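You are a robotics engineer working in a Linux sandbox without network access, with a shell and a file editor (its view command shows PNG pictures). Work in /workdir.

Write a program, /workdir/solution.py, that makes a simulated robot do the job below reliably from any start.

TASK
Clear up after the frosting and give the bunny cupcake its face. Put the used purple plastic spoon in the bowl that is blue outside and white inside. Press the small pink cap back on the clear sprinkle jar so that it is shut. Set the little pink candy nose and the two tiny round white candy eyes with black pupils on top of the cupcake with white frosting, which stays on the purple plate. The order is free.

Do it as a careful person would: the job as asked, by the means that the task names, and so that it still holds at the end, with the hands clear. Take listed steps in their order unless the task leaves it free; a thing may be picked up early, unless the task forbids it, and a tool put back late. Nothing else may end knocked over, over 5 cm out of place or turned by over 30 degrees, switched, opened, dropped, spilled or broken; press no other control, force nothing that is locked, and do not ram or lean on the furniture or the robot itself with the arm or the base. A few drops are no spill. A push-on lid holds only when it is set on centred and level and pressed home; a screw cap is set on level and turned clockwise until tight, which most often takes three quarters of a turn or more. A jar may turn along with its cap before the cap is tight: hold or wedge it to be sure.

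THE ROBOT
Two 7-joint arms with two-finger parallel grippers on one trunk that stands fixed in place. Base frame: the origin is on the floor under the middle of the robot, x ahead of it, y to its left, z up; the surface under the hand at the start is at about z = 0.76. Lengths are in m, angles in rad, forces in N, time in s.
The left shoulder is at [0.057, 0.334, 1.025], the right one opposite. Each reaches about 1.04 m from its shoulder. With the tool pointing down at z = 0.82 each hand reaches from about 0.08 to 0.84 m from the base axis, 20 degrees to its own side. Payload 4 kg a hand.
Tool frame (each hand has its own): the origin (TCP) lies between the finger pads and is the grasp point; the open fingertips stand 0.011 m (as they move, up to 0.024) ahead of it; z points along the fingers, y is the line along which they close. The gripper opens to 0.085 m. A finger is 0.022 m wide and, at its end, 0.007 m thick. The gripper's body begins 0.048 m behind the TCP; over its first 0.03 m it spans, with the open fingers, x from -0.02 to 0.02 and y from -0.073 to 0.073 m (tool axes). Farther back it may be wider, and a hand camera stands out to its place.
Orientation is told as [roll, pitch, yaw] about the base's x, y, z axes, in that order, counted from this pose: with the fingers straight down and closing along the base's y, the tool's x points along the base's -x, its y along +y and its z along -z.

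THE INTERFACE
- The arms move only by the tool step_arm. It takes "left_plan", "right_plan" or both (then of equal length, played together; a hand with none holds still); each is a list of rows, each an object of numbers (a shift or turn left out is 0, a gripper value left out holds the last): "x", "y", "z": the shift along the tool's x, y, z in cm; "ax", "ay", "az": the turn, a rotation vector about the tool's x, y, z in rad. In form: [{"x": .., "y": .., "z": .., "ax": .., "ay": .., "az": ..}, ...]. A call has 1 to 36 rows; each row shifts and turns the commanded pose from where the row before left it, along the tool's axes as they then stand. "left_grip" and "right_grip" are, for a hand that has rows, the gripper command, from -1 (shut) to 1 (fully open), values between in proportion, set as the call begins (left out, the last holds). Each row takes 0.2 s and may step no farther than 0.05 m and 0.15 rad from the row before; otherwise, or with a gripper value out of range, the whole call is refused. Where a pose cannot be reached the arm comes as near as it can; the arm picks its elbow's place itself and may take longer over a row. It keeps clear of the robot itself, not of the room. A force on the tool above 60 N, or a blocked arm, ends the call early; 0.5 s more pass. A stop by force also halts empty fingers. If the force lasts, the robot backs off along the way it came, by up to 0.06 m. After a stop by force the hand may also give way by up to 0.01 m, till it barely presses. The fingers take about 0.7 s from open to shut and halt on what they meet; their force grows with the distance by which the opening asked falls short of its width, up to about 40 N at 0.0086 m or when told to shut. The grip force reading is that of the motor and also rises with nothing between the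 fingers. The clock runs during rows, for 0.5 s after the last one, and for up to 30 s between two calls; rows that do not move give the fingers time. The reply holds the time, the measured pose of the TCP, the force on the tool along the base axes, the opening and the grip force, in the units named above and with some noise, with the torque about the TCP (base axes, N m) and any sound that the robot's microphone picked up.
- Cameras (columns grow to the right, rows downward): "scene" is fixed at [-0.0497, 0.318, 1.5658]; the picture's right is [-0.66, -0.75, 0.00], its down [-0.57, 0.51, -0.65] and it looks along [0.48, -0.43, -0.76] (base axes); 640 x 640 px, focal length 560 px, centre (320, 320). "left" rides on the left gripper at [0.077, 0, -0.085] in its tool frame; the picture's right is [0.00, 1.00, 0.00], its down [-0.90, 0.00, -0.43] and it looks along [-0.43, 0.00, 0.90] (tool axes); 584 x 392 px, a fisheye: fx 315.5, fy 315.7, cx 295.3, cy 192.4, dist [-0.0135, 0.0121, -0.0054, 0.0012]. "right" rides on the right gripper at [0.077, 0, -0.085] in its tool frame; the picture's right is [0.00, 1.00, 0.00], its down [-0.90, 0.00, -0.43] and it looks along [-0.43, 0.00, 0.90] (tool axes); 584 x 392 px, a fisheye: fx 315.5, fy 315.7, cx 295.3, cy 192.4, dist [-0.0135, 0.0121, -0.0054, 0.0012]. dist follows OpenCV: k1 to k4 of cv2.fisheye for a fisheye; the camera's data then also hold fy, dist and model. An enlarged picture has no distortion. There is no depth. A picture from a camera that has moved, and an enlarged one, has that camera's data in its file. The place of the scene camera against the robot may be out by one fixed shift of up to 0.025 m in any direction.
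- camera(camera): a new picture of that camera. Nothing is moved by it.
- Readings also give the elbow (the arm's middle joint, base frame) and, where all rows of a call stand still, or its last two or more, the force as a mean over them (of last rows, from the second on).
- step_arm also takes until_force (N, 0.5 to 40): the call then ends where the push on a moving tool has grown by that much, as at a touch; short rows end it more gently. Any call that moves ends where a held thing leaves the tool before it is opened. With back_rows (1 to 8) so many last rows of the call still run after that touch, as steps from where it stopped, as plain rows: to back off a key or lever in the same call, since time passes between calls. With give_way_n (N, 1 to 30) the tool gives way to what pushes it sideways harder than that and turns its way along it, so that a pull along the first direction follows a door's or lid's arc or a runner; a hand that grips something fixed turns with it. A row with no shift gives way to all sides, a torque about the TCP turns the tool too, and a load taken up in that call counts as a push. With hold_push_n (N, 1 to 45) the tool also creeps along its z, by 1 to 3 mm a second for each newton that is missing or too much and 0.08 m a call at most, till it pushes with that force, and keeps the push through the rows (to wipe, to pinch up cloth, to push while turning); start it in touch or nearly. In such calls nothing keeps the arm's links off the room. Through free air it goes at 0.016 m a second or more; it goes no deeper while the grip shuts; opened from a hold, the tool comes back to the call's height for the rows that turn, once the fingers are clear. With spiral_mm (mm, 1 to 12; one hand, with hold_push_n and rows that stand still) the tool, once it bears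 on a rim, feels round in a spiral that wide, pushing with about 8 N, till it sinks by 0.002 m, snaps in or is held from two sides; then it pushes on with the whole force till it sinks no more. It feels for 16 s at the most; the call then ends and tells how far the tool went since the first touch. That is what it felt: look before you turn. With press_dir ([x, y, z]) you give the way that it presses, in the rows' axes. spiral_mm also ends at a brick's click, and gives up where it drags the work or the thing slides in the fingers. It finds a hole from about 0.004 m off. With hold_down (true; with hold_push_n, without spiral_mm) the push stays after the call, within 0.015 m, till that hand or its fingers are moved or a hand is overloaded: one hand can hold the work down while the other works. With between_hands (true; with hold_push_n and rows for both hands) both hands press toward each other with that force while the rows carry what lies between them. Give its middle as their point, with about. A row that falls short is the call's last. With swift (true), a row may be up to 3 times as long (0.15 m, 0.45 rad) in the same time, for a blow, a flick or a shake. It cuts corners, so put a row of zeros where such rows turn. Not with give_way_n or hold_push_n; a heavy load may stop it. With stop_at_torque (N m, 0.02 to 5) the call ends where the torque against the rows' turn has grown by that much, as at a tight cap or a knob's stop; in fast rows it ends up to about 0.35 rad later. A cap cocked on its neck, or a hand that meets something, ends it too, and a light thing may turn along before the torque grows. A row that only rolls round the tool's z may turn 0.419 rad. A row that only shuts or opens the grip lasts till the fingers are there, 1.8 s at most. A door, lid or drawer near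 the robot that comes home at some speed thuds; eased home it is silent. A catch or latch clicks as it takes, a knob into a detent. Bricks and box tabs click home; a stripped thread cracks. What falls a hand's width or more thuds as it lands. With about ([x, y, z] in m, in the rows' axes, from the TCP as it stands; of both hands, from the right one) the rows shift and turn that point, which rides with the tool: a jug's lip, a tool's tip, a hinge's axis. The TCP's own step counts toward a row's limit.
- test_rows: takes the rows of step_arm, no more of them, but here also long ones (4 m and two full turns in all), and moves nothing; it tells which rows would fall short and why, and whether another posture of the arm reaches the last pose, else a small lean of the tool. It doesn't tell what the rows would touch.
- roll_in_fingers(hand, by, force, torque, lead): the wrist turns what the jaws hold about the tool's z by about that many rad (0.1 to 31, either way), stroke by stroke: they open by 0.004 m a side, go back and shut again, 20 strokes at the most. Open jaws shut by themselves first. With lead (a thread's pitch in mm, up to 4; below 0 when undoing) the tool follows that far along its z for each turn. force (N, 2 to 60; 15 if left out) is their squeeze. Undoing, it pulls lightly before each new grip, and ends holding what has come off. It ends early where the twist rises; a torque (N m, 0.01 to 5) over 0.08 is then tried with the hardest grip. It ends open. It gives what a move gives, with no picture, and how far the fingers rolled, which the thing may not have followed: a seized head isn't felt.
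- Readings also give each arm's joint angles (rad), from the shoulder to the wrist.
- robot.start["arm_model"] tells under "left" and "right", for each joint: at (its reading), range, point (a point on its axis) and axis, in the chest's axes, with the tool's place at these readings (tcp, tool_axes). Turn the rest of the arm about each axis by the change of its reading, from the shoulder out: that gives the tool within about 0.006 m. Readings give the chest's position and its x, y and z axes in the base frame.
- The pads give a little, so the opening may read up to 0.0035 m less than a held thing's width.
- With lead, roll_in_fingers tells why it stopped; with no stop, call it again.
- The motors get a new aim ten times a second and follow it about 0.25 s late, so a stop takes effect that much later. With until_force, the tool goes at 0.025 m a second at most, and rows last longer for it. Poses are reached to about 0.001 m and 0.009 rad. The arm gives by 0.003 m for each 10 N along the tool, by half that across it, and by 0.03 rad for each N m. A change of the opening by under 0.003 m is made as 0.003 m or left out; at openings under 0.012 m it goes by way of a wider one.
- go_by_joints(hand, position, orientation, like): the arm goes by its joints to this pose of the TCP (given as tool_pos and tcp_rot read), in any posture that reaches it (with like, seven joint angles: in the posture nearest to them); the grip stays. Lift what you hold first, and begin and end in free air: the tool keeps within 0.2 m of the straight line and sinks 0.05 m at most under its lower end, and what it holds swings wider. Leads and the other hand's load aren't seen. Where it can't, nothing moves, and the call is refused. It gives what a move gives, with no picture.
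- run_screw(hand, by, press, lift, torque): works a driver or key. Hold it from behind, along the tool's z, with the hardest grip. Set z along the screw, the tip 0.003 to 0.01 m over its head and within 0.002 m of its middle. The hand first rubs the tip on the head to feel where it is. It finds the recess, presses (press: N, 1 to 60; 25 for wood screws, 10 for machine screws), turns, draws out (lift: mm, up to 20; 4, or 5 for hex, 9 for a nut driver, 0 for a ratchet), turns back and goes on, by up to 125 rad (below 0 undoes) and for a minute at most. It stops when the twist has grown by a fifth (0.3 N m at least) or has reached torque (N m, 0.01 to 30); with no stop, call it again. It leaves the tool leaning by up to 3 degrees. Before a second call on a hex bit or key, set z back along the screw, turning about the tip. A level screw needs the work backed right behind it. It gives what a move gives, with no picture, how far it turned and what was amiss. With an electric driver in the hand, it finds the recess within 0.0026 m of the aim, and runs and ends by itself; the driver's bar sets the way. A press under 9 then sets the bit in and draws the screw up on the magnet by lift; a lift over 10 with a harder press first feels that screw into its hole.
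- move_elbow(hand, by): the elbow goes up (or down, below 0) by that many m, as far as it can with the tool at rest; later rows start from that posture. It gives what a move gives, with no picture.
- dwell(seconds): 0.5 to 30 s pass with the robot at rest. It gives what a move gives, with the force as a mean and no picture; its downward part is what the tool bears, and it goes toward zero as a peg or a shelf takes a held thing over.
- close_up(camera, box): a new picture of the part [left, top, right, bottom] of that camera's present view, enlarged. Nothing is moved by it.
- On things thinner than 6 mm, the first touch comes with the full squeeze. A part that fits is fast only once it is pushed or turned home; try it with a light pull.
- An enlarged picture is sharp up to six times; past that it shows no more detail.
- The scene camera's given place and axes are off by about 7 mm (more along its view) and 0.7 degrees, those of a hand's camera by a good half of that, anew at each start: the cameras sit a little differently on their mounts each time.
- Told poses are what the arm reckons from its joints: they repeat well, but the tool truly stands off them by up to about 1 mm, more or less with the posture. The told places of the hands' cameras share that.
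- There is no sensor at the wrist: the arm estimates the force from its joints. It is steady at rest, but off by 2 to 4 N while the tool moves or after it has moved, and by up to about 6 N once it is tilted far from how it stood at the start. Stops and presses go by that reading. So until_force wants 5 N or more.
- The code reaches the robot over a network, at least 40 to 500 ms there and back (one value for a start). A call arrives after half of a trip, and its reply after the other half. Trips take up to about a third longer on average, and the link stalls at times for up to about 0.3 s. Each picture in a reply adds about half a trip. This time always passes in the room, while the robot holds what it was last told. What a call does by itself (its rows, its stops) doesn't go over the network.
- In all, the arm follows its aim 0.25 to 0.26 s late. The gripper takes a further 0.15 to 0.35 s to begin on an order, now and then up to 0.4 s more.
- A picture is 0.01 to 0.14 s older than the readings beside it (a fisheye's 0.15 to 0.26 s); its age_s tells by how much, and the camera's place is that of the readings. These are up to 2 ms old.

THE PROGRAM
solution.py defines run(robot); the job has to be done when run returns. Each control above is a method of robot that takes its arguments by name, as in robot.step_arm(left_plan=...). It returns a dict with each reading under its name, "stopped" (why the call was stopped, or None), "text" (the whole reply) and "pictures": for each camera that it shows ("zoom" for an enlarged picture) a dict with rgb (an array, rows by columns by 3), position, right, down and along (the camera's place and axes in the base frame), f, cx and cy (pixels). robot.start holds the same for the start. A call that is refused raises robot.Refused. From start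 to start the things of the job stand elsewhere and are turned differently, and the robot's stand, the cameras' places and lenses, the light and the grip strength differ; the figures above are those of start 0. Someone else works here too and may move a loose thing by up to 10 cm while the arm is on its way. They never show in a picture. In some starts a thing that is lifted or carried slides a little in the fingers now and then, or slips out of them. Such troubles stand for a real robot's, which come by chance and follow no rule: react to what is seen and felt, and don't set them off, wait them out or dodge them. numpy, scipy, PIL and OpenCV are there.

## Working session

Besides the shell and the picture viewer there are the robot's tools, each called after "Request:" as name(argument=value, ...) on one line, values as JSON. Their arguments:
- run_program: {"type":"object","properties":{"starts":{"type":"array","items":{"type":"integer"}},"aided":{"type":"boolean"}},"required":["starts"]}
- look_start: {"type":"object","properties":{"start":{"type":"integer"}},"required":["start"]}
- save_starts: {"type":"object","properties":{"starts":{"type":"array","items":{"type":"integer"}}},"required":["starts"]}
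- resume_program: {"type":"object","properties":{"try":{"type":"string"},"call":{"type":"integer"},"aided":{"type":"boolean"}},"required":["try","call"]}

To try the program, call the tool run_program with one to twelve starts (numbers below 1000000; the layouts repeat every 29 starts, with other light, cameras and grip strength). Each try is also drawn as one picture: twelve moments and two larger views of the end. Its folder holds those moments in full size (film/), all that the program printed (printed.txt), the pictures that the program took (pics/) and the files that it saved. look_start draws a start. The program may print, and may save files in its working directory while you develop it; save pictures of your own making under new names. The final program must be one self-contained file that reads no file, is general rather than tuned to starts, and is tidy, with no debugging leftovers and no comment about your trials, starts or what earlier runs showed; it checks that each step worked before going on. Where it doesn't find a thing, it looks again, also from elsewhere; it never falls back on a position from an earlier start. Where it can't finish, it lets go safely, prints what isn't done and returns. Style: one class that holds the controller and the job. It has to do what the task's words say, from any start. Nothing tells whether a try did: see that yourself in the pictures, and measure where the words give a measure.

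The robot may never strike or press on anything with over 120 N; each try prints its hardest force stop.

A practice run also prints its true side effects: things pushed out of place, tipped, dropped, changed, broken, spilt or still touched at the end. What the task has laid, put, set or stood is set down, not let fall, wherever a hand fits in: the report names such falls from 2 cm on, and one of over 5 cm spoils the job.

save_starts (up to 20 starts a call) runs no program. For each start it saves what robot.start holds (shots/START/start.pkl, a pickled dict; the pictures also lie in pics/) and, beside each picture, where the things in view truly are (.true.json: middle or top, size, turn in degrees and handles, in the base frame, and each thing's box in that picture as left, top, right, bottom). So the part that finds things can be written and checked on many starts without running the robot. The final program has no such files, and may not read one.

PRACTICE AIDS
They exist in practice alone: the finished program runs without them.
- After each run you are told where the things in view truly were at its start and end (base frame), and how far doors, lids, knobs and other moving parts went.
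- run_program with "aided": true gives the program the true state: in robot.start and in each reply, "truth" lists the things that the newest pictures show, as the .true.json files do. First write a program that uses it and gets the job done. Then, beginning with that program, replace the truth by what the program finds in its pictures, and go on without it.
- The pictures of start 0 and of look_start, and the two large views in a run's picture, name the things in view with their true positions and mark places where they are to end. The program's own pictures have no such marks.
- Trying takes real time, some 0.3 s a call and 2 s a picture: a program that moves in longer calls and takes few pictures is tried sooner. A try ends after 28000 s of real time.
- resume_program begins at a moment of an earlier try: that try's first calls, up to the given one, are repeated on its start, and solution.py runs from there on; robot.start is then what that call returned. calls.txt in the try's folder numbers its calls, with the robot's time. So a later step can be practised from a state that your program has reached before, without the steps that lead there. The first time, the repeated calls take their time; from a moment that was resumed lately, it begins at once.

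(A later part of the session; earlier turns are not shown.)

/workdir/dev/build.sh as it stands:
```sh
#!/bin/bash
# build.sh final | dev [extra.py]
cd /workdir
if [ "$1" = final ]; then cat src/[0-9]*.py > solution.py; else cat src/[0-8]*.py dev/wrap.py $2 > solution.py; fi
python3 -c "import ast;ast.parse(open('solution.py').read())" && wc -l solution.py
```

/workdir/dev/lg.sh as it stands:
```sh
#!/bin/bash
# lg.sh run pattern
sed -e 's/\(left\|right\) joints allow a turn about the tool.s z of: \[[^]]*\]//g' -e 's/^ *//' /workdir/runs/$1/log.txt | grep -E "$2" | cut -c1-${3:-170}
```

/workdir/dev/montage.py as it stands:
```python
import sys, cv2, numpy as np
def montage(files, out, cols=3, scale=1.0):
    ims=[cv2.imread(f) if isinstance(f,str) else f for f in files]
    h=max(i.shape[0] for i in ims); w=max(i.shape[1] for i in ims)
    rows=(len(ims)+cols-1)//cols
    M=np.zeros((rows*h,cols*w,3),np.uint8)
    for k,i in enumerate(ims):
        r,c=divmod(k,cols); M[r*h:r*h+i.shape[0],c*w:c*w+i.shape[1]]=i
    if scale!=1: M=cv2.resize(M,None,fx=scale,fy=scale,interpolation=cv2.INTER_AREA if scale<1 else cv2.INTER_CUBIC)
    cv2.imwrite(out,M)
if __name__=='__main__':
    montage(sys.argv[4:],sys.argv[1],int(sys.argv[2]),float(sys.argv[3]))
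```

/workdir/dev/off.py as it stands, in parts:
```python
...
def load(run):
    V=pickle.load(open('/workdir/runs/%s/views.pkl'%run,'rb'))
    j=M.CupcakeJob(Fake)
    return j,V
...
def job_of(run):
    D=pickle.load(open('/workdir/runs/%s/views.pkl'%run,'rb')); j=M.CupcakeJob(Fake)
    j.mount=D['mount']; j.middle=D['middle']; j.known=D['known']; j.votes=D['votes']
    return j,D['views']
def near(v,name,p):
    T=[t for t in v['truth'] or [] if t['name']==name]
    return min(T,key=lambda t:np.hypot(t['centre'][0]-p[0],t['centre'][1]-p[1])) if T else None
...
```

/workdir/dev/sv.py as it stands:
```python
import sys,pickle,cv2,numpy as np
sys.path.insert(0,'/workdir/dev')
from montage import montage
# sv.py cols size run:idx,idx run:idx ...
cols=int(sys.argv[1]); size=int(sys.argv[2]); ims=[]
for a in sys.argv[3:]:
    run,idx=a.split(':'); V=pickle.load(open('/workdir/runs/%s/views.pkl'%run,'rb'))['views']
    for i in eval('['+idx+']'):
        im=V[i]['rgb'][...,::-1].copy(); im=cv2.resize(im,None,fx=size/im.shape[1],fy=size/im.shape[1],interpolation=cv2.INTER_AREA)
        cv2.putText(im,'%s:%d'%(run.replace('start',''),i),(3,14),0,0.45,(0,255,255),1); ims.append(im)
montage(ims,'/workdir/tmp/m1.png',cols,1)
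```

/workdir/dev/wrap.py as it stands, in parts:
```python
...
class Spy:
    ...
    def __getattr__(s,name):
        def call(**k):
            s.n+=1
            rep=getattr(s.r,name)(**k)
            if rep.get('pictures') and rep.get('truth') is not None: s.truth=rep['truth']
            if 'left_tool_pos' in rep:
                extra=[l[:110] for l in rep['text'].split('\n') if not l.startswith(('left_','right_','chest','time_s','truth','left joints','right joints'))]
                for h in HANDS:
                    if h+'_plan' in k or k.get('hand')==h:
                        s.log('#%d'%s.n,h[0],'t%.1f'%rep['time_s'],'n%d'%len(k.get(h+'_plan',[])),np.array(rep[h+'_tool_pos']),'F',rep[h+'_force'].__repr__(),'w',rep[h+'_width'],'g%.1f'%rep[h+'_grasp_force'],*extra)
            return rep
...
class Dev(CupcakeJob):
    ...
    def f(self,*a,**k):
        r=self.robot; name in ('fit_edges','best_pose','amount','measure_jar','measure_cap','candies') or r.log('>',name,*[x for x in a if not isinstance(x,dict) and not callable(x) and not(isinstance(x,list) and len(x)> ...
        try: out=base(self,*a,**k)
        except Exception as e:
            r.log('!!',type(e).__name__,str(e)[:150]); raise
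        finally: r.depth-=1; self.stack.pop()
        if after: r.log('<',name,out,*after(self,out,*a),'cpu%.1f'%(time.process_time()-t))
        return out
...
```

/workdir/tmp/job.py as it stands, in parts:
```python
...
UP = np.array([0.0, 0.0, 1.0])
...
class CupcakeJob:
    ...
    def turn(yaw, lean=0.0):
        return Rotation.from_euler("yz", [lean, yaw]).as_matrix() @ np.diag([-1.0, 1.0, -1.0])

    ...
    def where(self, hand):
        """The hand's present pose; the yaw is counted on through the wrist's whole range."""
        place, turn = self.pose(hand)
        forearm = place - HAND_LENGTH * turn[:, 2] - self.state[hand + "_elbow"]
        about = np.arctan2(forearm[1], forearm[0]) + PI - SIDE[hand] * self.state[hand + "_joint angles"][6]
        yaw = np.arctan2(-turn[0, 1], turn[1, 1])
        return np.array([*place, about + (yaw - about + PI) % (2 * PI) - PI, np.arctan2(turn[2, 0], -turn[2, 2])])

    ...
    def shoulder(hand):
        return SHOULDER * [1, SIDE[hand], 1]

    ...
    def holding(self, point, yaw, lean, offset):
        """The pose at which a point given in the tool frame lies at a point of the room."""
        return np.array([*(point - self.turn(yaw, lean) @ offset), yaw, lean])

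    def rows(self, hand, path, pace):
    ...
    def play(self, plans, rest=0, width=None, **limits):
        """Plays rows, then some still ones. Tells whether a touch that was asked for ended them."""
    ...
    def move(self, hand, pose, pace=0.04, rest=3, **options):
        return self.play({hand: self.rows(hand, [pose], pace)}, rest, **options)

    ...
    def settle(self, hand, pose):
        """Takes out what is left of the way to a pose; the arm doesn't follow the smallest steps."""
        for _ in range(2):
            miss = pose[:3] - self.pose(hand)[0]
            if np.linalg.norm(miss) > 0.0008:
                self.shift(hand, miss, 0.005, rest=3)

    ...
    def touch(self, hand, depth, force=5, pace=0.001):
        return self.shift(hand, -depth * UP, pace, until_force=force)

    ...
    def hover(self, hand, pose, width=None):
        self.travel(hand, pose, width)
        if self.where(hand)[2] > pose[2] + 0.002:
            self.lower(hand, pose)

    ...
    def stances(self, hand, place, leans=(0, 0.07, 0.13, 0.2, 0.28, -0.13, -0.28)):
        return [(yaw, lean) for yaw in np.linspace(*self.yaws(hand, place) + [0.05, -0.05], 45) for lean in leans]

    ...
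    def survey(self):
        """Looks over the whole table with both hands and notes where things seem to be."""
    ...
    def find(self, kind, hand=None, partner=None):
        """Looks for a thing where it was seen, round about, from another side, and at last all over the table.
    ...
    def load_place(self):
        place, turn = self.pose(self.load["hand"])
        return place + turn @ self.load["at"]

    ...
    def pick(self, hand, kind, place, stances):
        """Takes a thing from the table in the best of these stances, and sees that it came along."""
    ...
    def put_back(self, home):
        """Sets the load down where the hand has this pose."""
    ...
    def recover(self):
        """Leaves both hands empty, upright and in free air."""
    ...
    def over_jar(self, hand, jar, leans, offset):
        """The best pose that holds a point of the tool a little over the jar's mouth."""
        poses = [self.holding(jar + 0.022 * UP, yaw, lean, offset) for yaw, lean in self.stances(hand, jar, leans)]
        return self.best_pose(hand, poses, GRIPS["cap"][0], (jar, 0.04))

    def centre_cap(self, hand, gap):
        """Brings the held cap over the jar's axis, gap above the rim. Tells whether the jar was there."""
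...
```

Request:
run_program(starts=[39,13,29], aided=true)

```text
start 39: the program ran to its end; ended at 335 s after 184 calls; force stops 0; side effects: none; picture: runs/017_start39/film.png
truly, at the start (base frame, m): plastic spoon middle [0.337, -0.48, 0.766], turned 8.0 degrees; cereal bowl middle [0.391, -0.308, 0.794], turned -71.0 degrees; sprinkle jar middle [0.615, 0.179, 0.812], turned -54.0 degrees; frosted cupcake middle [0.302, -0.042, 0.789]; jar cap middle [0.38, 0.24, 0.765], turned 90.0 degrees; sugar bunny ear middle [0.342, -0.1, 0.765], turned 114.0 degrees; sugar bunny ear middle [0.354, -0.073, 0.765], turned 98.0 degrees; golden syrup bottle flip lid middle [0.57, 0.5, 0.931], turned to -0.0 degrees (shut 0.0, open 150.0); liquorice whisker middle [0.278, -0.104, 0.764], turned 150.0 degrees; plastic plate middle [0.3, -0.061, 0.77], turned 93.0 degrees; plastic spoon middle [0.36, 0.414, 0.766], turned -174.0 degrees; liquorice whisker middle [0.266, -0.079, 0.764], turned 120.0 degrees; liquorice whisker middle [0.245, -0.055, 0.764], turned 90.0 degrees; plastic plate middle [0.645, -0.201, 0.77], turned 86.0 degrees; sugar bunny ear middle [0.648, -0.239, 0.765], turned -100.0 degrees; turntable platter middle [0.615, -0.43, 0.823], turned to 0.0 degrees (shut 0.0, open 360.0)
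truly, at the end (base frame, m): plastic spoon middle [0.337, -0.48, 0.766], turned 8.0 degrees; cereal bowl middle [0.391, -0.308, 0.794], turned -71.0 degrees; sprinkle jar middle [0.603, 0.169, 0.812], turned -56.0 degrees; candy nose middle [0.546, 0.118, 0.762], turned -56.0 degrees; frosted cupcake middle [0.302, -0.042, 0.789]; candy eye middle [0.702, 0.131, 0.762], turned 82.0 degrees; candy eye middle [0.533, 0.096, 0.762], turned -95.0 degrees; jar cap middle [0.625, 0.189, 0.842], turned 126.0 degrees; sponge middle [0.685, -0.016, 0.776]; plastic spoon middle [0.36, 0.414, 0.766], turned -174.0 degrees; golden syrup bottle flip lid middle [0.57, 0.5, 0.931], turned to -0.0 degrees (shut 0.0, open 150.0); sugar bunny ear middle [0.354, -0.073, 0.765], turned 98.0 degrees; golden syrup bottle middle [0.57, 0.5, 0.843], turned 110.0 degrees; ramekin middle [0.675, 0.445, 0.783], turned 90.0 degrees; turntable platter middle [0.615, -0.43, 0.823], turned to 0.0 degrees (shut 0.0, open 360.0); frosting tub middle [0.85, 0.2, 0.806], turned 90.0 degrees
truly, parts that move: golden syrup bottle flip lid turns from 0 (shut) to 150 (open) degrees: -0 at the start, -0 to -0 on the way, -0 at the end; turntable platter turns from 0 (shut) to 360 (open) degrees: 0 at the start, 0 to 0 on the way, 0 at the end
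At the cap: the cap is not on the jar
At the nose: stopped in row 24 (left hand): the held thing left the tool; the commanded pose is now the measured one
At the nose: the nose has been moved
At the nose: the nose stays on the table
At the nose: the nose is not between the fingers
At the nose: the nose is not between the fingers

start 13: the program ran to its end; ended at 468 s after 199 calls; force stops 0; side effects: none; picture: runs/017_start13/film.png
truly, at the start (base frame, m): plastic spoon middle [0.317, -0.291, 0.766], turned 163.0 degrees; cereal bowl middle [0.519, -0.25, 0.794], turned 90.0 degrees; sprinkle jar middle [0.742, 0.074, 0.812], turned 91.0 degrees; candy nose middle [0.564, -0.085, 0.762], turned 53.0 degrees; frosted cupcake middle [0.356, -0.081, 0.789]; candy eye middle [0.633, 0.169, 0.762], turned -8.0 degrees; candy eye middle [0.64, 0.194, 0.762], turned -97.0 degrees; sugar bunny ear middle [0.396, -0.139, 0.765], turned 114.0 degrees; sugar bunny ear middle [0.408, -0.112, 0.765], turned 98.0 degrees; liquorice whisker middle [0.332, -0.143, 0.764], turned 150.0 degrees; golden syrup bottle flip lid middle [0.57, 0.4, 0.931], turned to -0.0 degrees (shut 0.0, open 150.0); jar cap middle [0.38, 0.14, 0.765], turned 90.0 degrees; plastic plate middle [0.354, -0.1, 0.77], turned 93.0 degrees; liquorice whisker middle [0.32, -0.118, 0.764], turned 120.0 degrees; liquorice whisker middle [0.299, -0.094, 0.764], turned 90.0 degrees; golden syrup bottle middle [0.57, 0.4, 0.843], turned 110.0 degrees
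truly, at the end (base frame, m): plastic spoon middle [0.317, -0.291, 0.766], turned 163.0 degrees; cereal bowl middle [0.519, -0.25, 0.794], turned 90.0 degrees; sprinkle jar middle [0.742, 0.074, 0.812], turned 90.0 degrees; candy nose middle [0.692, -0.029, 0.762], turned 176.0 degrees; frosted cupcake middle [0.356, -0.081, 0.789]; candy eye middle [0.633, 0.169, 0.762], turned -8.0 degrees; candy eye middle [0.64, 0.194, 0.762], turned -97.0 degrees; sponge middle [0.737, -0.066, 0.776]; jar cap middle [0.793, 0.071, 0.779], turned 103.0 degrees; sugar bunny ear middle [0.732, -0.198, 0.765], turned 130.0 degrees; frosting tub middle [0.85, 0.1, 0.806], turned 90.0 degrees; golden syrup bottle flip lid middle [0.57, 0.4, 0.931], turned to -0.0 degrees (shut 0.0, open 150.0); plain cupcake in a blue case middle [0.34, 0.555, 0.801]; plastic plate middle [0.699, -0.24, 0.77], turned 86.0 degrees; sugar bunny ear middle [0.739, -0.235, 0.765], turned 82.0 degrees; sugar bunny ear middle [0.702, -0.278, 0.765], turned -100.0 degrees
truly, parts that move: golden syrup bottle flip lid turns from 0 (shut) to 150 (open) degrees: -0 at the start, -0 to -0 on the way, -0 at the end; turntable platter turns from 0 (shut) to 360 (open) degrees: 0 at the start, 0 to 0 on the way, 0 at the end
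At the cap: the cap is not between the fingers
At the nose: stopped in row 13 (right hand): the held thing left the tool; the commanded pose is now the measured one
At the nose: the nose is not between the fingers
At the nose: the nose stays on the table

start 29: the program ran to its end; ended at 381 s after 170 calls; force stops 0; side effects: none; picture: runs/017_start29/film.png
truly, at the start (base frame, m): plastic spoon middle [0.295, -0.181, 0.766], turned 63.0 degrees; cereal bowl middle [0.518, -0.15, 0.794], turned 90.0 degrees; sprinkle jar middle [0.346, 0.171, 0.812], turned -173.0 degrees; candy nose middle [0.575, 0.167, 0.762], turned 112.0 degrees; frosted cupcake middle [0.355, 0.019, 0.789]; candy eye middle [0.474, 0.249, 0.762], turned -170.0 degrees; candy eye middle [0.541, 0.056, 0.762], turned -127.0 degrees; golden syrup bottle flip lid middle [0.57, 0.5, 0.931], turned to -0.0 degrees (shut 0.0, open 150.0); golden syrup bottle middle [0.57, 0.5, 0.843], turned 110.0 degrees; sugar bunny ear middle [0.395, -0.039, 0.765], turned 114.0 degrees; sugar bunny ear middle [0.407, -0.012, 0.765], turned 98.0 degrees; plastic plate middle [0.353, 0.0, 0.77], turned 93.0 degrees; liquorice whisker middle [0.331, -0.043, 0.764], turned 150.0 degrees; plastic spoon middle [0.413, 0.475, 0.766], turned -174.0 degrees; liquorice whisker middle [0.319, -0.018, 0.764], turned 120.0 degrees; jar cap middle [0.38, 0.24, 0.765], turned 90.0 degrees
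truly, at the end (base frame, m): plastic spoon middle [0.295, -0.181, 0.766], turned 63.0 degrees; cereal bowl middle [0.518, -0.15, 0.794], turned 90.0 degrees; sprinkle jar middle [0.345, 0.171, 0.812], turned -173.0 degrees; candy nose middle [0.557, 0.129, 0.763], turned -128.0 degrees; frosted cupcake middle [0.355, 0.019, 0.789]; candy eye middle [0.474, 0.249, 0.762], turned -170.0 degrees; candy eye middle [0.541, 0.056, 0.762], turned -127.0 degrees; sponge middle [0.738, 0.045, 0.776]; sugar bunny ear middle [0.407, -0.012, 0.765], turned 98.0 degrees; jar cap middle [0.348, 0.171, 0.866], turned 56.0 degrees; sugar bunny ear middle [0.395, -0.039, 0.765], turned 114.0 degrees; plastic plate middle [0.353, 0.0, 0.77], turned 93.0 degrees; liquorice whisker middle [0.319, -0.018, 0.764], turned 120.0 degrees; liquorice whisker middle [0.331, -0.043, 0.764], turned 150.0 degrees; sugar bunny ear middle [0.731, -0.098, 0.765], turned 130.0 degrees; frosting tub middle [0.85, 0.2, 0.806], turned 90.0 degrees
truly, parts that move: golden syrup bottle flip lid turns from 0 (shut) to 150 (open) degrees: -0 at the start, -0 to -0 on the way, -0 at the end; turntable platter turns from 0 (shut) to 360 (open) degrees: 0 at the start, 0 to 0 on the way, 0 at the end
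At the cap: the cap does not sit right in the fingers
At the nose: the nose is not between the fingers
```

```bash
cd /workdir; for s in 39 13 29; do echo == $s; cat runs/017_start$s/nose.txt; dev/lg.sh 017_start$s '.' 125 | awk '/> centre_cap left 0.0030/{f=1} f{print} /> recover/{if(f) exit}' | grep -vE 'fit_edges|best_pose|VIEW|^> (lose|check)' | sed 's/stopped in row.*/STOP/' | head -50; done
```

```text
== 39
cap set()
pick 0 0.0102 yaw 110 (-16.0, 1) w 0.012 g 19.9
   LOST t 5.3 stopped in row 24 (left hand): the held thing left the tool;
pick 4 0.006 yaw 139 (-157.0, 107) w 0.0117 g 19.4
   t 7.1 0.0117 18.6
   t 13.8 0.0117 18.6
   t 20.5 0.0117 18.6
> centre_cap left 0.0030
< measure_jar [0.6140 0.1785 0.8640] ERR[jar] mm [-1.  -0.5] z 0.812 tilt 0 cpu0.0
< measure_cap [0.6139 0.1788 0.8750] ERR[cap] mm [-2.1 -0.2] z 0.875 tilt 0 cpu0.0
#44 l t78.6 n4 [0.6148 0.1794 0.8883] F [0.0, -0.7, 1.0] w 0.0520 g16.6
#45 l t79.7 n3 [0.6156 0.1815 0.8883] F [-0.3, -0.7, 0.5] w 0.0520 g16.6
#46 l t82.0 n16 [0.6169 0.1817 0.8852] F [0.2, -0.6, 1.2] w 0.0520 g15.6 STOP
#47 l t84.5 n10 [0.6173 0.1811 0.8838] F [-0.6, 0.7, 13.5] w 0.0520 g16.1
> let_go left 0.0680 0.0250
#48 l t86.7 n4 [0.6173 0.1811 0.8838] F [0.5, -0.6, 1.3] w 0.0684 g0.0
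#49 l t88.4 n6 [0.6158 0.1814 0.9000] F [0.5, 0.2, -0.2] w 0.0684 g0.1
> press_cap left 0.0000
#50 l t89.8 n4 [0.6151 0.1787 0.9024] F [0.2, -0.4, 0.4] w 0.0200 g0.6
#51 l t93.7 n17 [0.6157 0.1793 0.8858] F [-0.2, -1.1, 0.2] w 0.0203 g0.1
!! RuntimeError the cap is not on the jar
!! RuntimeError the cap is not on the jar
> recover
== 13
cap set()
pick 0 0.0102 yaw 160 (52.0, 1) w 0.0115 g 30.5
   t 7.8 0.0115 30.0
   t 14.9 0.0115 29.8
   t 22.0 0.0115 29.9
pick 1 0.006 yaw 240 (45.0, 4) w 0.0107 g 17.7
   t 7.8 0.0107 17.8
   t 14.9 0.0107 18.2
   t 22.0 0.0107 17.8
pick 2 0.006 yaw 251 (42.0, 2) w 0.0107 g 18.6
   LOST t 3.9 stopped in row 13 (right hand): the held thing left the tool
pick 4 0.006 yaw 183 (-142.0, 0) w 0.0111 g 19.3
   t 7.8 0.0111 18.8
   t 14.8 0.0111 18.9
   t 21.9 0.0111 18.5
> centre_cap left 0.0030
< measure_jar [0.7407 0.0742 0.8640] ERR[jar] mm [-1.3  0.2] z 0.812 tilt 0 cpu0.0
< measure_cap [0.7408 0.0744 0.8747] ERR[cap] mm [-2.2  0.4] z 0.875 tilt 0 cpu0.0
#43 l t89.9 n4 [0.7391 0.0764 0.8892] F [0.6, 0.4, -0.1] w 0.0529 g18.7
#44 l t91.4 n3 [0.7405 0.0782 0.8890] F [0.3, 0.5, -0.1] w 0.0529 g18.3
#45 l t94.3 n16 [0.7409 0.0779 0.8856] F [0.6, 1.0, 0.6] w 0.0529 g19.0 STOP
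#46 l t97.2 n10 [0.7426 0.0771 0.8841] F [0.2, 0.4, 8.5] w 0.0525 g18.2
> let_go left 0.0680 0.0250
#47 l t99.7 n4 [0.7424 0.0772 0.8837] F [0.2, 0.7, 0.3] w 0.0684 g0.1
#48 l t101.8 n6 [0.7413 0.0777 0.8999] F [0.2, 0.3, -1.7] w 0.0684 g0.1
> press_cap left 0.1300
#49 l t103.7 n5 [0.7466 0.0707 0.9041] F [0.2, -1.0, -0.9] w 0.0200 g0.7
#50 l t106.7 n17 [0.7477 0.0705 0.9001] F [0.5, -1.0, 0.3] w 0.0200 g0.2 STOP
#51 l t109.0 n7 [0.7463 0.0708 0.9302] F [0.2, -0.4, -0.5] w 0.0259 g0.0
> retake_cap left 0.1300
#52 l t111.1 n6 [0.7380 0.0768 0.9077] F [-0.3, -0.3, -0.8] w 0.0740 g0.1
#53 l t113.6 n8 [0.7398 0.0765 0.8856] F [0.6, -1.1, 0.6] w 0.0740 g0.1
#54 l t115.9 n5 [0.7398 0.0765 0.8857] F [0.3, -1.1, 0.1] w 0.0500 g0.0
#55 l t117.9 n6 [0.7396 0.0768 0.8999] F [0.2, -0.9, 0.5] w 0.0500 g0.0
!! RuntimeError the cap is not between the fingers
!! RuntimeError the cap is not between the fingers
!! RuntimeError the cap is not between the fingers
> recover
== 29
cap set()
pick 1 0.006 yaw 118 (-131.0, 180) w 0.0121 g 17.6
   t 7.3 0.0121 17.0
   t 14.1 0.0121 17.7
   t 21.0 0.0121 17.3
pick 2 0.006 yaw 203 (-130.0, 179) w 0.0113 g 17.8
   t 7.2 0.0113 18.2
   t 14.1 0.0113 17.5
   t 21.0 0.0113 17.9
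pick 3 0.0102 yaw 112 (-130.0, 180) w 0.0121 g 16.9
   t 7.3 0.0121 16.5
   t 14.2 0.0121 17.0
   t 21.1 0.0121 17.2
pick 4 0.006 yaw 118 (-129.0, 180) w 0.0121 g 15.6
   t 7.3 0.0121 15.4
   t 14.2 0.0121 15.7
   t 21.0 0.0121 15.4
pick 5 0.006 yaw 204 (-128.0, 180) w 0.0113 g 17.5
   t 7.2 0.0113 17.2
   t 14.1 0.0113 18.0
   t 21.0 0.0113 18.1
> centre_cap left 0.0030
< measure_jar [0.3453 0.1705 0.8640] ERR[jar] mm [-0.7 -0.5] z 0.812 tilt 0 cpu0.0
< measure_cap [0.3452 0.1704 0.8746] ERR[cap] mm [-1.8 -0.6] z 0.875 tilt 0 cpu0.0
#42 l t75.3 n4 [0.3462 0.1708 0.8878] F [-0.6, 0.1, -0.2] w 0.0530 g17.2
#43 l t76.6 n3 [0.3474 0.1723 0.8877] F [-1.1, -0.2, -0.7] w 0.0530 g17.0
#44 l t78.7 n16 [0.3475 0.1721 0.8849] F [-0.8, -0.4, -0.5] w 0.0530 g17.4 STOP
#45 l t81.4 n10 [0.3486 0.1717 0.8790] F [-1.3, -0.5, 7.6] w 0.0534 g17.3
> let_go left 0.0680 0.0250
#46 l t83.9 n4 [0.3485 0.1718 0.8790] F [-1.9, -0.3, -0.4] w 0.0683 g0.0
#47 l t85.8 n6 [0.3478 0.1723 0.8999] F [-0.5, 0.2, -2.3] w 0.0683 g0.1
> press_cap left 0.0000
#48 l t87.3 n4 [0.3457 0.1709 0.9021] F [-0.2, 1.0, -1.6] w 0.0199 g0.2
#49 l t89.3 n17 [0.3453 0.1713 0.8990] F [-0.6, 1.1, 0.2] w 0.0199 g0.0 STOP
#50 l t91.4 n7 [0.3455 0.1708 0.9292] F [-0.2, 1.9, -2.2] w 0.0261 g0.0
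> retake_cap left 0.0000
#51 l t93.3 n6 [0.3452 0.1711 0.9060] F [0.1, 0.6, -1.1] w 0.0741 g0.0
#52 l t95.6 n8 [0.3458 0.1712 0.8853] F [0.2, 2.0, -1.0] w 0.0741 g0.1
#53 l t98.3 n5 [0.3459 0.1714 0.8854] F [0.3, 2.4, -1.1] w 0.0534 g17.3
#54 l t100.2 n6 [0.3457 0.1713 0.8995] F [0.1, 1.8, -3.5] w 0.0534 g17.0
< measure_cap None  cpu0.0
!! RuntimeError the cap does not sit right in the fingers
!! RuntimeError the cap does not sit right in the fingers
!! RuntimeError the cap does not sit right in the fingers
> recover
```

```bash
cd /workdir; dev/lg.sh 017_start29 'VIEW|> (retake|press|recover|put_back|set_cap)' | sed -n '18,30p' | tr '\n' ';'; dev/lg.sh 015_start29 '^#' 110 | awk '{print}' | grep -E 'g[0-9]{2}\.' | tail -3; cd dev; python3 - <<'E'
from off import *
j,V=job_of('017_start29')
for i in range(17,23):
    t=near(V[i],'jar cap',[0,0]); print(i,V[i]['tag'],V[i]['tool'][0].round(4),t and (t['centre'],t['tilt']))
E
python3 sv.py 3 420 017_start29:18,19,20
```

```text
#30 VIEW 17;#37 VIEW 18;> set_cap left;#39 VIEW 19;#41 VIEW 20;> press_cap left 0.0000;> retake_cap left 0.0000;#55 VIEW 21;> recover;> put_back [0.3459 0.1714 0.8854 2.9270 0.0050];#61 VIEW 22;#62 VIEW 23;#64 VIEW 24;#141 r t263.3 n4 [0.5229 -0.1674 0.8977] F [-0.7, 0.6, 2.7] w 0.0144 g29.9
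#143 r t267.2 n14 [0.5232 -0.1671 0.8442] F [-0.1, -0.7, 1.6] w 0.0144 g29.7
#144 r t270.6 n18 [0.5230 -0.1667 0.8235] F [-1.8, 0.0, 2.1] w 0.0144 g29.5 stopped in row 14 (right hand): th
17 shut_jar/pick/measure [0.3796 0.2412 0.8071] ([0.38, 0.24, 0.765], 0)
18 shut_jar/pick/check_load [0.3791 0.2394 0.7948] ([0.38, 0.24, 0.779], 0)
19 shut_jar/set_cap/centre_cap [0.3461 0.1722 0.9029] ([0.347, 0.172, 0.887], 0)
20 shut_jar/set_cap/centre_cap [0.3458 0.171  0.8906] ([0.347, 0.171, 0.875], 0)
21 shut_jar/retake_cap/check_load [0.3457 0.1713 0.8995] ([0.349, 0.171, 0.881], 16)
22 find/peer [0.5697 0.2059 0.9199] ([0.348, 0.171, 0.866], 16)
```

View /workdir/tmp/m1.png

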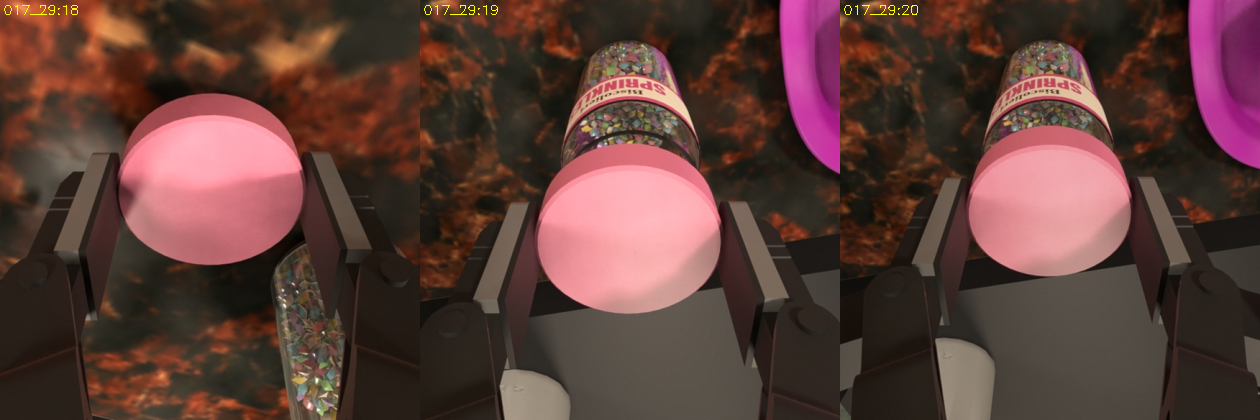

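```bash
cd /workdir
cat > dev/x_cap.py <<'E'

def MAIN(job):
    r=job.robot
    out=open('cap.txt','w')
    def say(*a): print(*a,file=out,flush=True)
    job.survey()
    hand,jar=job.find('jar',partner='cap')
    lean=job.over_jar(hand,jar,(0,0.07,0.13,0.2,0.28),np.array([0,0,0.017]))[4]
    def get():
        cap=job.find('cap',hand)[1]; job.pick(hand,'cap',cap,job.stances(hand,cap,[lean]))
        job.hover(hand,job.over_jar(hand,job.known['jar'][0],[lean],job.load['at']))
    def truth():
        T=r.camera(camera=hand)['truth']; f=lambda n:([t for t in T if t['name']==n] or [None])[0]
        return f('jar cap'),f('sprinkle jar')
    def hook(jar,alpha=0.15,out_=0.0025,back=0.0015,gap=0.0015):
        yaw,lean=job.where(hand)[3:]
        ahead=job.turn(yaw)[:,0]
        sign=1 if ahead@(jar-job.shoulder(hand))>0 else -1
        u=-sign*ahead
        P=lambda off,z,a:job.holding(jar+off*u+(z+0.005)*UP,yaw,lean+sign*a,job.load['at'])
        job.move(hand,P(out_,0.008,alpha),pace=0.005); job.settle(hand,P(out_,0.008,alpha))
        a=job.play({hand:job.rows(hand,[P(out_,gap,alpha)],0.002)},1,until_force=6)
        b=job.play({hand:job.rows(hand,[P(-back,gap,alpha)],0.001)},1,until_force=6)
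        c=job.play({hand:job.rows(hand,[P(-back,gap-0.0264*alpha*k,alpha*(1-k)) for k in np.linspace(0.2,1,5)],0.002)},1,until_force=6)
        z=job.load_place()[2]
        job.touch(hand,0.012,force=6)
        return a,b,c,round(z,4)
    def spiral(jar):
        job.touch(hand,0.016,force=6); z=job.load_place()[2]
        if z<0.8635: return 'direct'
        job.state=r.step_arm(**{hand+'_plan':[{'x':0.0}]*3},hold_push_n=8,spiral_mm=3)
        return round(z,4),' '.join(l[:200] for l in job.state['text'].split('\n') if not l.startswith(('left_','right_','chest','time_s','truth','left joints','right joints')))
    get()
    offs=[(0,0),(1.5,0),(0,1.5),(-1.5,0),(0,-1.5),(1.2,1.2),(-1.2,-1.2),(0,0)]
    for name,off in [('hook',o) for o in offs]+[('spiral',o) for o in offs[1:5]]:
        try:
            if not(job.centre_cap(hand,0.008)): say('no jar'); break
            jar=job.known['jar'][0]+job.turn(job.where(hand)[3])@np.array([*off,0])/1000
            if name=='spiral':
                pose=job.holding(jar+0.008*UP,*job.where(hand)[3:],job.load['at']); job.move(hand,pose,pace=0.005); job.settle(hand,pose)
            yaw=job.where(hand)[3]
            res=(hook if name=='hook' else spiral)(jar)
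            z=job.load_place()[2]; c,j=truth()
            say(name,off,res,'z %.4f'%z,'cap',c['centre'],c['tilt'],'jar',j and (j['centre'],j['tilt']),'SEATED' if c['centre'][2]<0.8635 and c['tilt']<4 else 'no',job.snapped)
            if job.snapped: break
            job.move(hand,job.holding(job.known['jar'][0]+0.02*UP,yaw,lean,job.load['at']),pace=0.004)
            c,j=truth()
            if abs(c['centre'][2]-job.load_place()[2])>0.0018 or c['tilt']>3:
                say('   regrip',c['centre'][2]-job.load_place()[2],c['tilt']); job.put_back(job.load['home']); get()
        except (RuntimeError,r.Refused) as e:
            say(name,off,'!!',str(e)[:150]); job.recover(); get()
E
dev/build.sh dev dev/x_cap.py
```

```text
1239 solution.py
```

Request:
run_program(starts=[30,13], aided=true)

```text
start 30: the program ran to its end; ended at 451 s after 255 calls; force stops 0; side effects: sprinkle jar/cap is still touched; picture: runs/018_start30/film.png
truly, at the start (base frame, m): plastic spoon middle [0.522, -0.38, 0.766], turned 8.0 degrees; cereal bowl middle [0.562, -0.25, 0.794], turned 90.0 degrees; sprinkle jar middle [0.408, 0.055, 0.812], turned -70.0 degrees; candy nose middle [0.593, 0.152, 0.762], turned 168.0 degrees; frosted cupcake middle [0.399, -0.081, 0.789]; candy eye middle [0.642, 0.044, 0.762], turned 102.0 degrees; golden syrup bottle flip lid middle [0.62, 0.4, 0.931], turned to -0.0 degrees (shut 0.0, open 150.0); jar cap middle [0.43, 0.14, 0.765], turned 90.0 degrees; golden syrup bottle middle [0.62, 0.4, 0.843], turned 110.0 degrees; plastic spoon middle [0.457, 0.375, 0.766], turned -174.0 degrees; sugar bunny ear middle [0.439, -0.139, 0.765], turned 114.0 degrees; liquorice whisker middle [0.375, -0.143, 0.764],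 turned 150.0 degrees; plastic plate middle [0.397, -0.1, 0.77], turned 93.0 degrees; sugar bunny ear middle [0.451, -0.112, 0.765], turned 98.0 degrees; liquorice whisker middle [0.363, -0.118, 0.764], turned 120.0 degrees; ramekin middle [0.725, 0.345, 0.783], turned 90.0 degrees
truly, at the end (base frame, m): plastic spoon middle [0.522, -0.38, 0.766], turned 8.0 degrees; cereal bowl middle [0.562, -0.25, 0.794], turned 90.0 degrees; sprinkle jar middle [0.415, 0.059, 0.812], turned -61.0 degrees; candy nose middle [0.593, 0.152, 0.762], turned 168.0 degrees; frosted cupcake middle [0.399, -0.081, 0.789]; candy eye middle [0.712, 0.178, 0.762], turned 156.0 degrees; candy eye middle [0.642, 0.044, 0.762], turned 102.0 degrees; jar cap middle [0.414, 0.055, 0.886], turned 98.0 degrees; plastic plate middle [0.397, -0.1, 0.77], turned 93.0 degrees; liquorice whisker middle [0.342, -0.094, 0.764], turned 90.0 degrees; sugar bunny ear middle [0.451, -0.112, 0.765], turned 98.0 degrees; liquorice whisker middle [0.363, -0.118, 0.764], turned 120.0 degrees; sugar bunny ear middle [0.439, -0.139, 0.765], turned 114.0 degrees; liquorice whisker middle [0.375, -0.143, 0.764], turned 150.0 degrees; plastic spoon middle [0.457, 0.375, 0.766], turned -174.0 degrees; turntable platter middle [0.665, -0.53, 0.823], turned to 0.0 degrees (shut 0.0, open 360.0)
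truly, parts that move: golden syrup bottle flip lid turns from 0 (shut) to 150 (open) degrees: -0 at the start, -0 to -0 on the way, -0 at the end; turntable platter turns from 0 (shut) to 360 (open) degrees: 0 at the start, 0 to 0 on the way, 0 at the end

start 13: the program ran to its end; ended at 574 s after 252 calls; force stops 0; side effects: sprinkle jar/cap is still touched; picture: runs/018_start13/film.png
truly, at the start (base frame, m): plastic spoon middle [0.317, -0.291, 0.766], turned 163.0 degrees; cereal bowl middle [0.519, -0.25, 0.794], turned 90.0 degrees; sprinkle jar middle [0.742, 0.074, 0.812], turned 91.0 degrees; candy nose middle [0.564, -0.085, 0.762], turned 53.0 degrees; frosted cupcake middle [0.356, -0.081, 0.789]; candy eye middle [0.633, 0.169, 0.762], turned -8.0 degrees; candy eye middle [0.64, 0.194, 0.762], turned -97.0 degrees; sugar bunny ear middle [0.396, -0.139, 0.765], turned 114.0 degrees; sugar bunny ear middle [0.408, -0.112, 0.765], turned 98.0 degrees; liquorice whisker middle [0.332, -0.143, 0.764], turned 150.0 degrees; golden syrup bottle flip lid middle [0.57, 0.4, 0.931], turned to -0.0 degrees (shut 0.0, open 150.0); jar cap middle [0.38, 0.14, 0.765], turned 90.0 degrees; plastic plate middle [0.354, -0.1, 0.77], turned 93.0 degrees; liquorice whisker middle [0.32, -0.118, 0.764], turned 120.0 degrees; liquorice whisker middle [0.299, -0.094, 0.764], turned 90.0 degrees; golden syrup bottle middle [0.57, 0.4, 0.843], turned 110.0 degrees
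truly, at the end (base frame, m): plastic spoon middle [0.317, -0.291, 0.766], turned 163.0 degrees; cereal bowl middle [0.519, -0.25, 0.794], turned 90.0 degrees; sprinkle jar middle [0.75, 0.075, 0.812], turned 81.0 degrees; candy nose middle [0.564, -0.085, 0.762], turned 53.0 degrees; frosted cupcake middle [0.356, -0.081, 0.789]; candy eye middle [0.633, 0.169, 0.762], turned -8.0 degrees; candy eye middle [0.64, 0.194, 0.762], turned -97.0 degrees; jar cap middle [0.75, 0.078, 0.888], turned -157.0 degrees; frosting tub middle [0.85, 0.1, 0.806], turned 90.0 degrees; sponge middle [0.739, -0.055, 0.776]; tub lid middle [0.87, 0.23, 0.764], turned 90.0 degrees; ramekin middle [0.675, 0.345, 0.783], turned 90.0 degrees; sugar bunny ear middle [0.732, -0.198, 0.765], turned 130.0 degrees; turntable platter middle [0.615, -0.53, 0.823], turned to 0.0 degrees (shut 0.0, open 360.0); plastic plate middle [0.699, -0.24, 0.77], turned 86.0 degrees; cake turntable middle [0.615, -0.53, 0.786], turned 90.0 degrees
truly, parts that move: golden syrup bottle flip lid turns from 0 (shut) to 150 (open) degrees: -0 at the start, -0 to -0 on the way, -0 at the end; turntable platter turns from 0 (shut) to 360 (open) degrees: 0 at the start, 0 to 0 on the way, 0 at the end
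```

```bash
cd /workdir; cat runs/018_*/cap.txt | cut -c1-330
```

```text
hook (0, 0) (False, False, False, np.float64(0.8665)) z 0.8619 cap [0.744, 0.074, 0.863] 1 jar ([0.744, 0.074, 0.812], 1) SEATED False
hook (1.5, 0) (False, False, False, np.float64(0.8679)) z 0.8645 cap [0.747, 0.074, 0.866] 17 jar ([0.743, 0.074, 0.812], 0) no False
   regrip 0.0013235480842587188 18
hook (0, 1.5) (False, False, False, np.float64(0.867)) z 0.8620 cap [0.747, 0.072, 0.863] 1 jar ([0.746, 0.073, 0.812], 1) SEATED False
hook (-1.5, 0) (False, False, False, np.float64(0.8658)) z 0.8619 cap [0.746, 0.073, 0.862] 0 jar ([0.746, 0.073, 0.812], 0) SEATED False
hook (0, -1.5) (False, False, False, np.float64(0.8687)) z 0.8672 cap [0.748, 0.075, 0.869] 4 jar ([0.745, 0.073, 0.812], 0) no False
   regrip 0.0014019398215594503 4
hook (1.2, 1.2) (False, False, False, np.float64(0.8658)) z 0.8616 cap [0.75, 0.073, 0.862] 0 jar ([0.749, 0.073, 0.812], 0) SEATED False
hook (-1.2, -1.2) (False, False, False, np.float64(0.866)) z 0.8617 cap [0.751, 0.074, 0.862] 0 jar ([0.75, 0.074, 0.812], 0) SEATED False
hook (0, 0) (False, False, False, np.float64(0.8665)) z 0.8618 cap [0.754, 0.075, 0.862] 1 jar ([0.753, 0.075, 0.812], 0) SEATED False
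spiral (1.5, 0) (np.float64(0.8674), 'the left tool went since the first touch: [0.0001, 0.0, -0.0013]') z 0.8659 cap [0.756, 0.075, 0.868] 12 jar ([0.751, 0.074, 0.812], 0) no False
   regrip 0.0016082686940652735 12
spiral (0, 1.5) (np.float64(0.8688), 'the left tool went since the first touch: [0.0026, -0.0003, -0.0033]') z 0.8655 cap [0.755, 0.075, 0.869] 5 jar ([0.753, 0.076, 0.812], 1) no False
   regrip 0.002717641102944701 5
spiral (-1.5, 0) (np.float64(0.8683), 'the left tool went since the first touch: [-0.0009, 0.0005, -0.0001]') z 0.8616 cap [0.752, 0.076, 0.862] 0 jar ([0.753, 0.075, 0.812], 0) SEATED False
spiral (0, -1.5) (np.float64(0.8686), 'the left tool went since the first touch: [0.0015, -0.0032, -0.0054] stopped in row 3 (left hand): it sank and bears again, or is held from two sides; the commanded pose is now the measured one') z 0.8633 cap [0.753, 0.074, 0.864] 6 jar ([0.751, 0.075, 0.813], 2) no False
   regrip 0.001204426891883159 6
hook (0, 0) (False, False, False, np.float64(0.866)) z 0.8619 cap [0.409, 0.053, 0.862] 0 jar ([0.409, 0.053, 0.812], 0) SEATED False
hook (1.5, 0) (False, False, False, np.float64(0.8666)) z 0.8619 cap [0.41, 0.052, 0.862] 0 jar ([0.41, 0.052, 0.812], 0) SEATED False
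hook (0, 1.5) (False, False, False, np.float64(0.8663)) z 0.8622 cap [0.41, 0.05, 0.862] 0 jar ([0.41, 0.05, 0.812], 0) SEATED False
hook (-1.5, 0) (False, False, False, np.float64(0.869)) z 0.8689 cap [0.411, 0.05, 0.869] 0 jar ([0.411, 0.05, 0.812], 0) no False
hook (0, -1.5) (False, False, False, np.float64(0.8662)) z 0.8618 cap [0.413, 0.05, 0.862] 0 jar ([0.413, 0.05, 0.812], 0) SEATED False
hook (1.2, 1.2) (False, False, True, np.float64(0.8685)) z 0.8683 cap [0.414, 0.046, 0.869] 6 jar ([0.412, 0.05, 0.812], 0) no False
   regrip 0.00020870941281714295 7
hook (-1.2, -1.2) (False, False, False, np.float64(0.8691)) z 0.8679 cap [0.413, 0.05, 0.869] 10 jar ([0.414, 0.048, 0.812], 0) no False
   regrip 0.0005053918893231923 10
hook (0, 0) (False, False, False, np.float64(0.8692)) z 0.8619 cap [0.415, 0.047, 0.862] 0 jar ([0.416, 0.047, 0.812], 0) SEATED False
spiral (1.5, 0) (np.float64(0.8688), 'the left tool went since the first touch: [0.0026, 0.0009, -0.0031]') z 0.8656 cap [0.419, 0.046, 0.867] 15 jar ([0.418, 0.048, 0.812], 0) no False
   regrip 0.001506701652391751 14
spiral (0, 1.5) (np.float64(0.869), 'the left tool went since the first touch: [-0.0022, -0.0001, -0.0008]') z 0.8681 cap [0.413, 0.049, 0.869] 1 jar ([0.415, 0.05, 0.812], 1) no False
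spiral (-1.5, 0) (np.float64(0.8678), 'the left tool went since the first touch: [-0.0009, 0.0026, -0.0057] stopped in row 3 (left hand): it sank and bears again, or is held from two sides; the commanded pose is now the measured one') z 0.8596 cap [0.413, 0.055, 0.862] 0 jar ([0.413, 0.055, 0.812], 0) SEATED False
   regrip 0.002404695503996468 0
spiral (0, -1.5) (np.float64(0.8693), 'the left tool went since the first touch: [0.0034, -0.002, -0.0038]') z 0.8651 cap [0.419, 0.053, 0.867] 21 jar ([0.415, 0.058, 0.812], 1) no False
   regrip 0.0014110351216665151 21
```

```bash
cd /workdir; dev/lg.sh 017_start39 '.' 130 | awk '/left the tool/{f=1} f{print}' | grep -E '^(> (grasp|recover|pick)|< measure |!!|#[0-9]+ [lr] .* n(4|10|14) )' | sed 's/stopped in row.*/STOP/; s/cpu.*//' | uniq | head -64
```

```text
(no output)
```

```bash
cd /workdir; dev/lg.sh 017_start13 '.' 130 | tac | awk '{print} /> pick/{exit}' | tac | grep -E '^(> (grasp|recover|pick)|< measure |!!|#[0-9]+ VIEW|#[0-9]+ [lr] .* n(4|10|14) )' | sed 's/stopped in row.*/STOP/; s/cpu.*//' | uniq | head -34
```

```text
> pick right nose [0.6780 -0.0328 0.7625]
#172 VIEW 56
< measure [0.6789 -0.0324 0.7625] ERR[nose] mm [ 1.9 -0.4] z 0.762 tilt 0 
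> grasp right nose [0.6720 -0.0293 0.7863 5.7814 -0.2800] 0.0060
#174 r t414.6 n4 [0.6722 -0.0292 0.7933] F [-0.2, 0.3, 0.8] w 0.0218 g0.1
#175 r t417.8 n14 [0.6720 -0.0292 0.7859] F [-0.4, 0.1, 1.2] w 0.0218 g0.0 STOP
#176 r t419.9 n4 [0.6725 -0.0289 0.7878] F [0.0, 0.2, 1.9] w 0.0059 g0.1
#177 r t422.8 n10 [0.6719 -0.0291 0.8185] F [0.2, 1.0, -0.8] w 0.0059 g0.1
#178 VIEW 57
< measure [0.6817 -0.0328 0.7625] ERR[nose] mm [1.7 0.2] z 0.762 tilt 0 
> grasp right nose [0.6748 -0.0298 0.7863 5.7814 -0.2800] 0.0059
#180 r t427.0 n4 [0.6750 -0.0297 0.7931] F [-0.2, 0.1, 1.2] w 0.0218 g0.0
#181 r t430.4 n14 [0.6747 -0.0293 0.7860] F [0.1, -0.1, 1.4] w 0.0218 g0.3 STOP
#182 r t432.4 n4 [0.6746 -0.0294 0.7879] F [0.1, 0.6, 0.5] w 0.0056 g0.1 STOP
#183 r t435.2 n10 [0.6746 -0.0292 0.8208] F [-0.6, -1.0, -0.9] w 0.0056 g0.0
#184 VIEW 58
< measure [0.6861 -0.0323 0.7625] ERR[nose] mm [ 2.1 -0.3] z 0.762 tilt 0 
> grasp right nose [0.6791 -0.0293 0.7863 5.7814 -0.2800] 0.0058
#186 r t439.4 n4 [0.6801 -0.0291 0.7934] F [0.4, -0.2, 1.2] w 0.0215 g0.1
#187 r t441.1 n4 [0.6787 -0.0294 0.7939] F [0.4, -0.7, 1.2] w 0.0215 g0.3
#188 r t444.5 n14 [0.6787 -0.0286 0.7865] F [0.1, -0.1, 1.4] w 0.0215 g0.0 STOP
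#189 r t446.6 n4 [0.6794 -0.0297 0.7880] F [0.3, -0.5, 2.8] w 0.0059 g0.0
#190 r t449.4 n10 [0.6788 -0.0291 0.8186] F [-0.2, -0.6, -1.6] w 0.0059 g0.0
#191 VIEW 59
< measure [0.6906 -0.0312 0.7625] ERR[nose] mm [ 1.6 -0.2] z 0.762 tilt 0 
> grasp right nose [0.6837 -0.0281 0.7863 5.7814 -0.2800] 0.0057
#193 r t453.7 n4 [0.6841 -0.0283 0.7930] F [-0.4, -1.2, 1.6] w 0.0218 g0.0
#194 r t457.0 n14 [0.6839 -0.0290 0.7861] F [-1.1, -1.3, 0.3] w 0.0215 g0.1 STOP
#195 r t459.1 n4 [0.6846 -0.0287 0.7882] F [-0.3, -1.0, 3.4] w 0.0059 g0.1
#196 r t461.9 n10 [0.6839 -0.0286 0.8188] F [0.2, -0.5, -0.5] w 0.0063 g0.0
#197 VIEW 60
< measure [0.6939 -0.0297 0.7625] ERR[nose] mm [ 1.9 -0.7] z 0.762 tilt 0 
!! RuntimeError the nose stays on the table
> recover
```

```bash
cd /workdir; dev/lg.sh 017_start39 '.' 200 | awk '/left the tool/{f=1} f{print}' | grep -E '^(> (grasp|recover|pick)|< measure |!!|#[0-9]+ VIEW|#[0-9]+ [lr] .* n(4|10|14) )' | sed 's/stopped in row.*/STOP/; s/cpu.*//' | cut -c1-100 | uniq | head -84 | awk 'NR<22 || NR>44'
```

```text
> recover
#67 l t125.8 n4 [0.5998 0.0879 0.8215] F [-0.5, -0.4, 0.6] w 0.0133 g0.2
#70 VIEW 25
#71 VIEW 26
< measure None  
#73 VIEW 27
#74 VIEW 28
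< measure None  
#76 VIEW 29
#77 VIEW 30
< measure [0.5131 0.1810 0.7625] ERR[nose] mm [-0.9  0. ] z 0.765 tilt 107 
> pick left nose [0.5131 0.1810 0.7625]
#78 l t140.4 n10 [0.5135 0.1816 0.8480] F [0.8, 0.0, 0.0] w 0.0231 g0.0
#79 l t142.9 n10 [0.5141 0.1813 0.8169] F [0.1, 0.1, 1.3] w 0.0231 g0.0
#80 VIEW 31
< measure None  
!! RuntimeError the nose has been moved
#82 VIEW 32
#83 VIEW 33
< measure [0.5133 0.1802 0.7625] ERR[nose] mm [-0.7 -0.8] z 0.765 tilt 107 
> pick left nose [0.5133 0.1802 0.7625]
#104 l t182.9 n10 [0.5150 0.1788 0.8170] F [-0.1, -0.4, -1.0] w 0.0057 g0.0
#105 VIEW 39
< measure [0.5151 0.1769 0.7625] ERR[nose] mm [-0.9 -2.1] z 0.765 tilt 107 
> grasp left nose [0.5147 0.1777 0.7842 3.6179 0.0000] 0.0058
#107 l t186.0 n4 [0.5146 0.1779 0.7916] F [-0.1, 0.5, -0.8] w 0.0216 g0.1
#108 l t188.7 n14 [0.5142 0.1777 0.7841] F [-0.3, 0.2, 0.5] w 0.0216 g0.0 STOP
#109 l t190.6 n4 [0.5150 0.1784 0.7843] F [0.3, 0.4, -0.2] w 0.0057 g0.1
#110 l t193.2 n10 [0.5148 0.1782 0.8167] F [0.2, 0.9, -1.2] w 0.0057 g0.0
#111 VIEW 40
< measure [0.5156 0.1769 0.7625] ERR[nose] mm [-0.4 -2.1] z 0.765 tilt 107 
> grasp left nose [0.5152 0.1777 0.7842 3.6179 0.0000] 0.0057
#113 l t196.3 n4 [0.5154 0.1779 0.7914] F [0.2, 1.4, -0.5] w 0.0224 g0.0
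#114 l t198.9 n14 [0.5146 0.1776 0.7841] F [0.5, 0.9, 0.4] w 0.0224 g0.1 STOP
#115 l t200.7 n4 [0.5147 0.1776 0.7843] F [0.9, 0.6, 0.0] w 0.0052 g0.1
#116 l t203.2 n10 [0.5157 0.1776 0.8168] F [0.1, -0.3, -1.7] w 0.0052 g0.0
#117 VIEW 41
< measure [0.5162 0.1758 0.7625] ERR[nose] mm [-0.8 -2.2] z 0.765 tilt 107 
!! RuntimeError the nose stays on the table
> recover
#118 l t205.2 n4 [0.5156 0.1776 0.8167] F [0.2, -0.3, -1.7] w 0.0133 g0.0
#121 VIEW 42
#122 VIEW 43
< measure [0.5169 0.1767 0.7625] ERR[nose] mm [-0.1 -1.3] z 0.765 tilt 107 
> pick left nose [0.5169 0.1767 0.7625]
#124 l t220.0 n10 [0.5169 0.1754 0.8176] F [1.0, 0.1, 0.6] w 0.0231 g0.0
#125 VIEW 44
< measure None  
!! RuntimeError the nose has been moved
#127 VIEW 45
#128 VIEW 46
< measure [0.5169 0.1789 0.7625] ERR[nose] mm [-0.1  0.9] z 0.765 tilt 107 
> pick left nose [0.5169 0.1789 0.7625]
#130 l t228.0 n10 [0.5178 0.1795 0.8167] F [-0.4, 0.0, 0.7] w 0.0231 g0.1
#131 VIEW 47
< measure [0.5180 0.1795 0.7625] ERR[nose] mm [1.  1.5] z 0.765 tilt 107 
> grasp left nose [0.5186 0.1788 0.7842 0.7301 0.0000] 0.0102
#133 l t231.1 n4 [0.5183 0.1784 0.7911] F [-0.1, -0.3, 0.2] w 0.0231 g0.1
#134 l t233.7 n14 [0.5187 0.1783 0.7842] F [-0.3, -0.3, 1.9] w 0.0151 g0.1 STOP
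#135 l t235.4 n4 [0.5187 0.1786 0.7842] F [-0.6, 0.2, 1.9] w 0.0104 g0.1
#136 l t238.0 n10 [0.5188 0.1784 0.8170] F [-0.8, -0.4, -0.8] w 0.0104 g0.1
```

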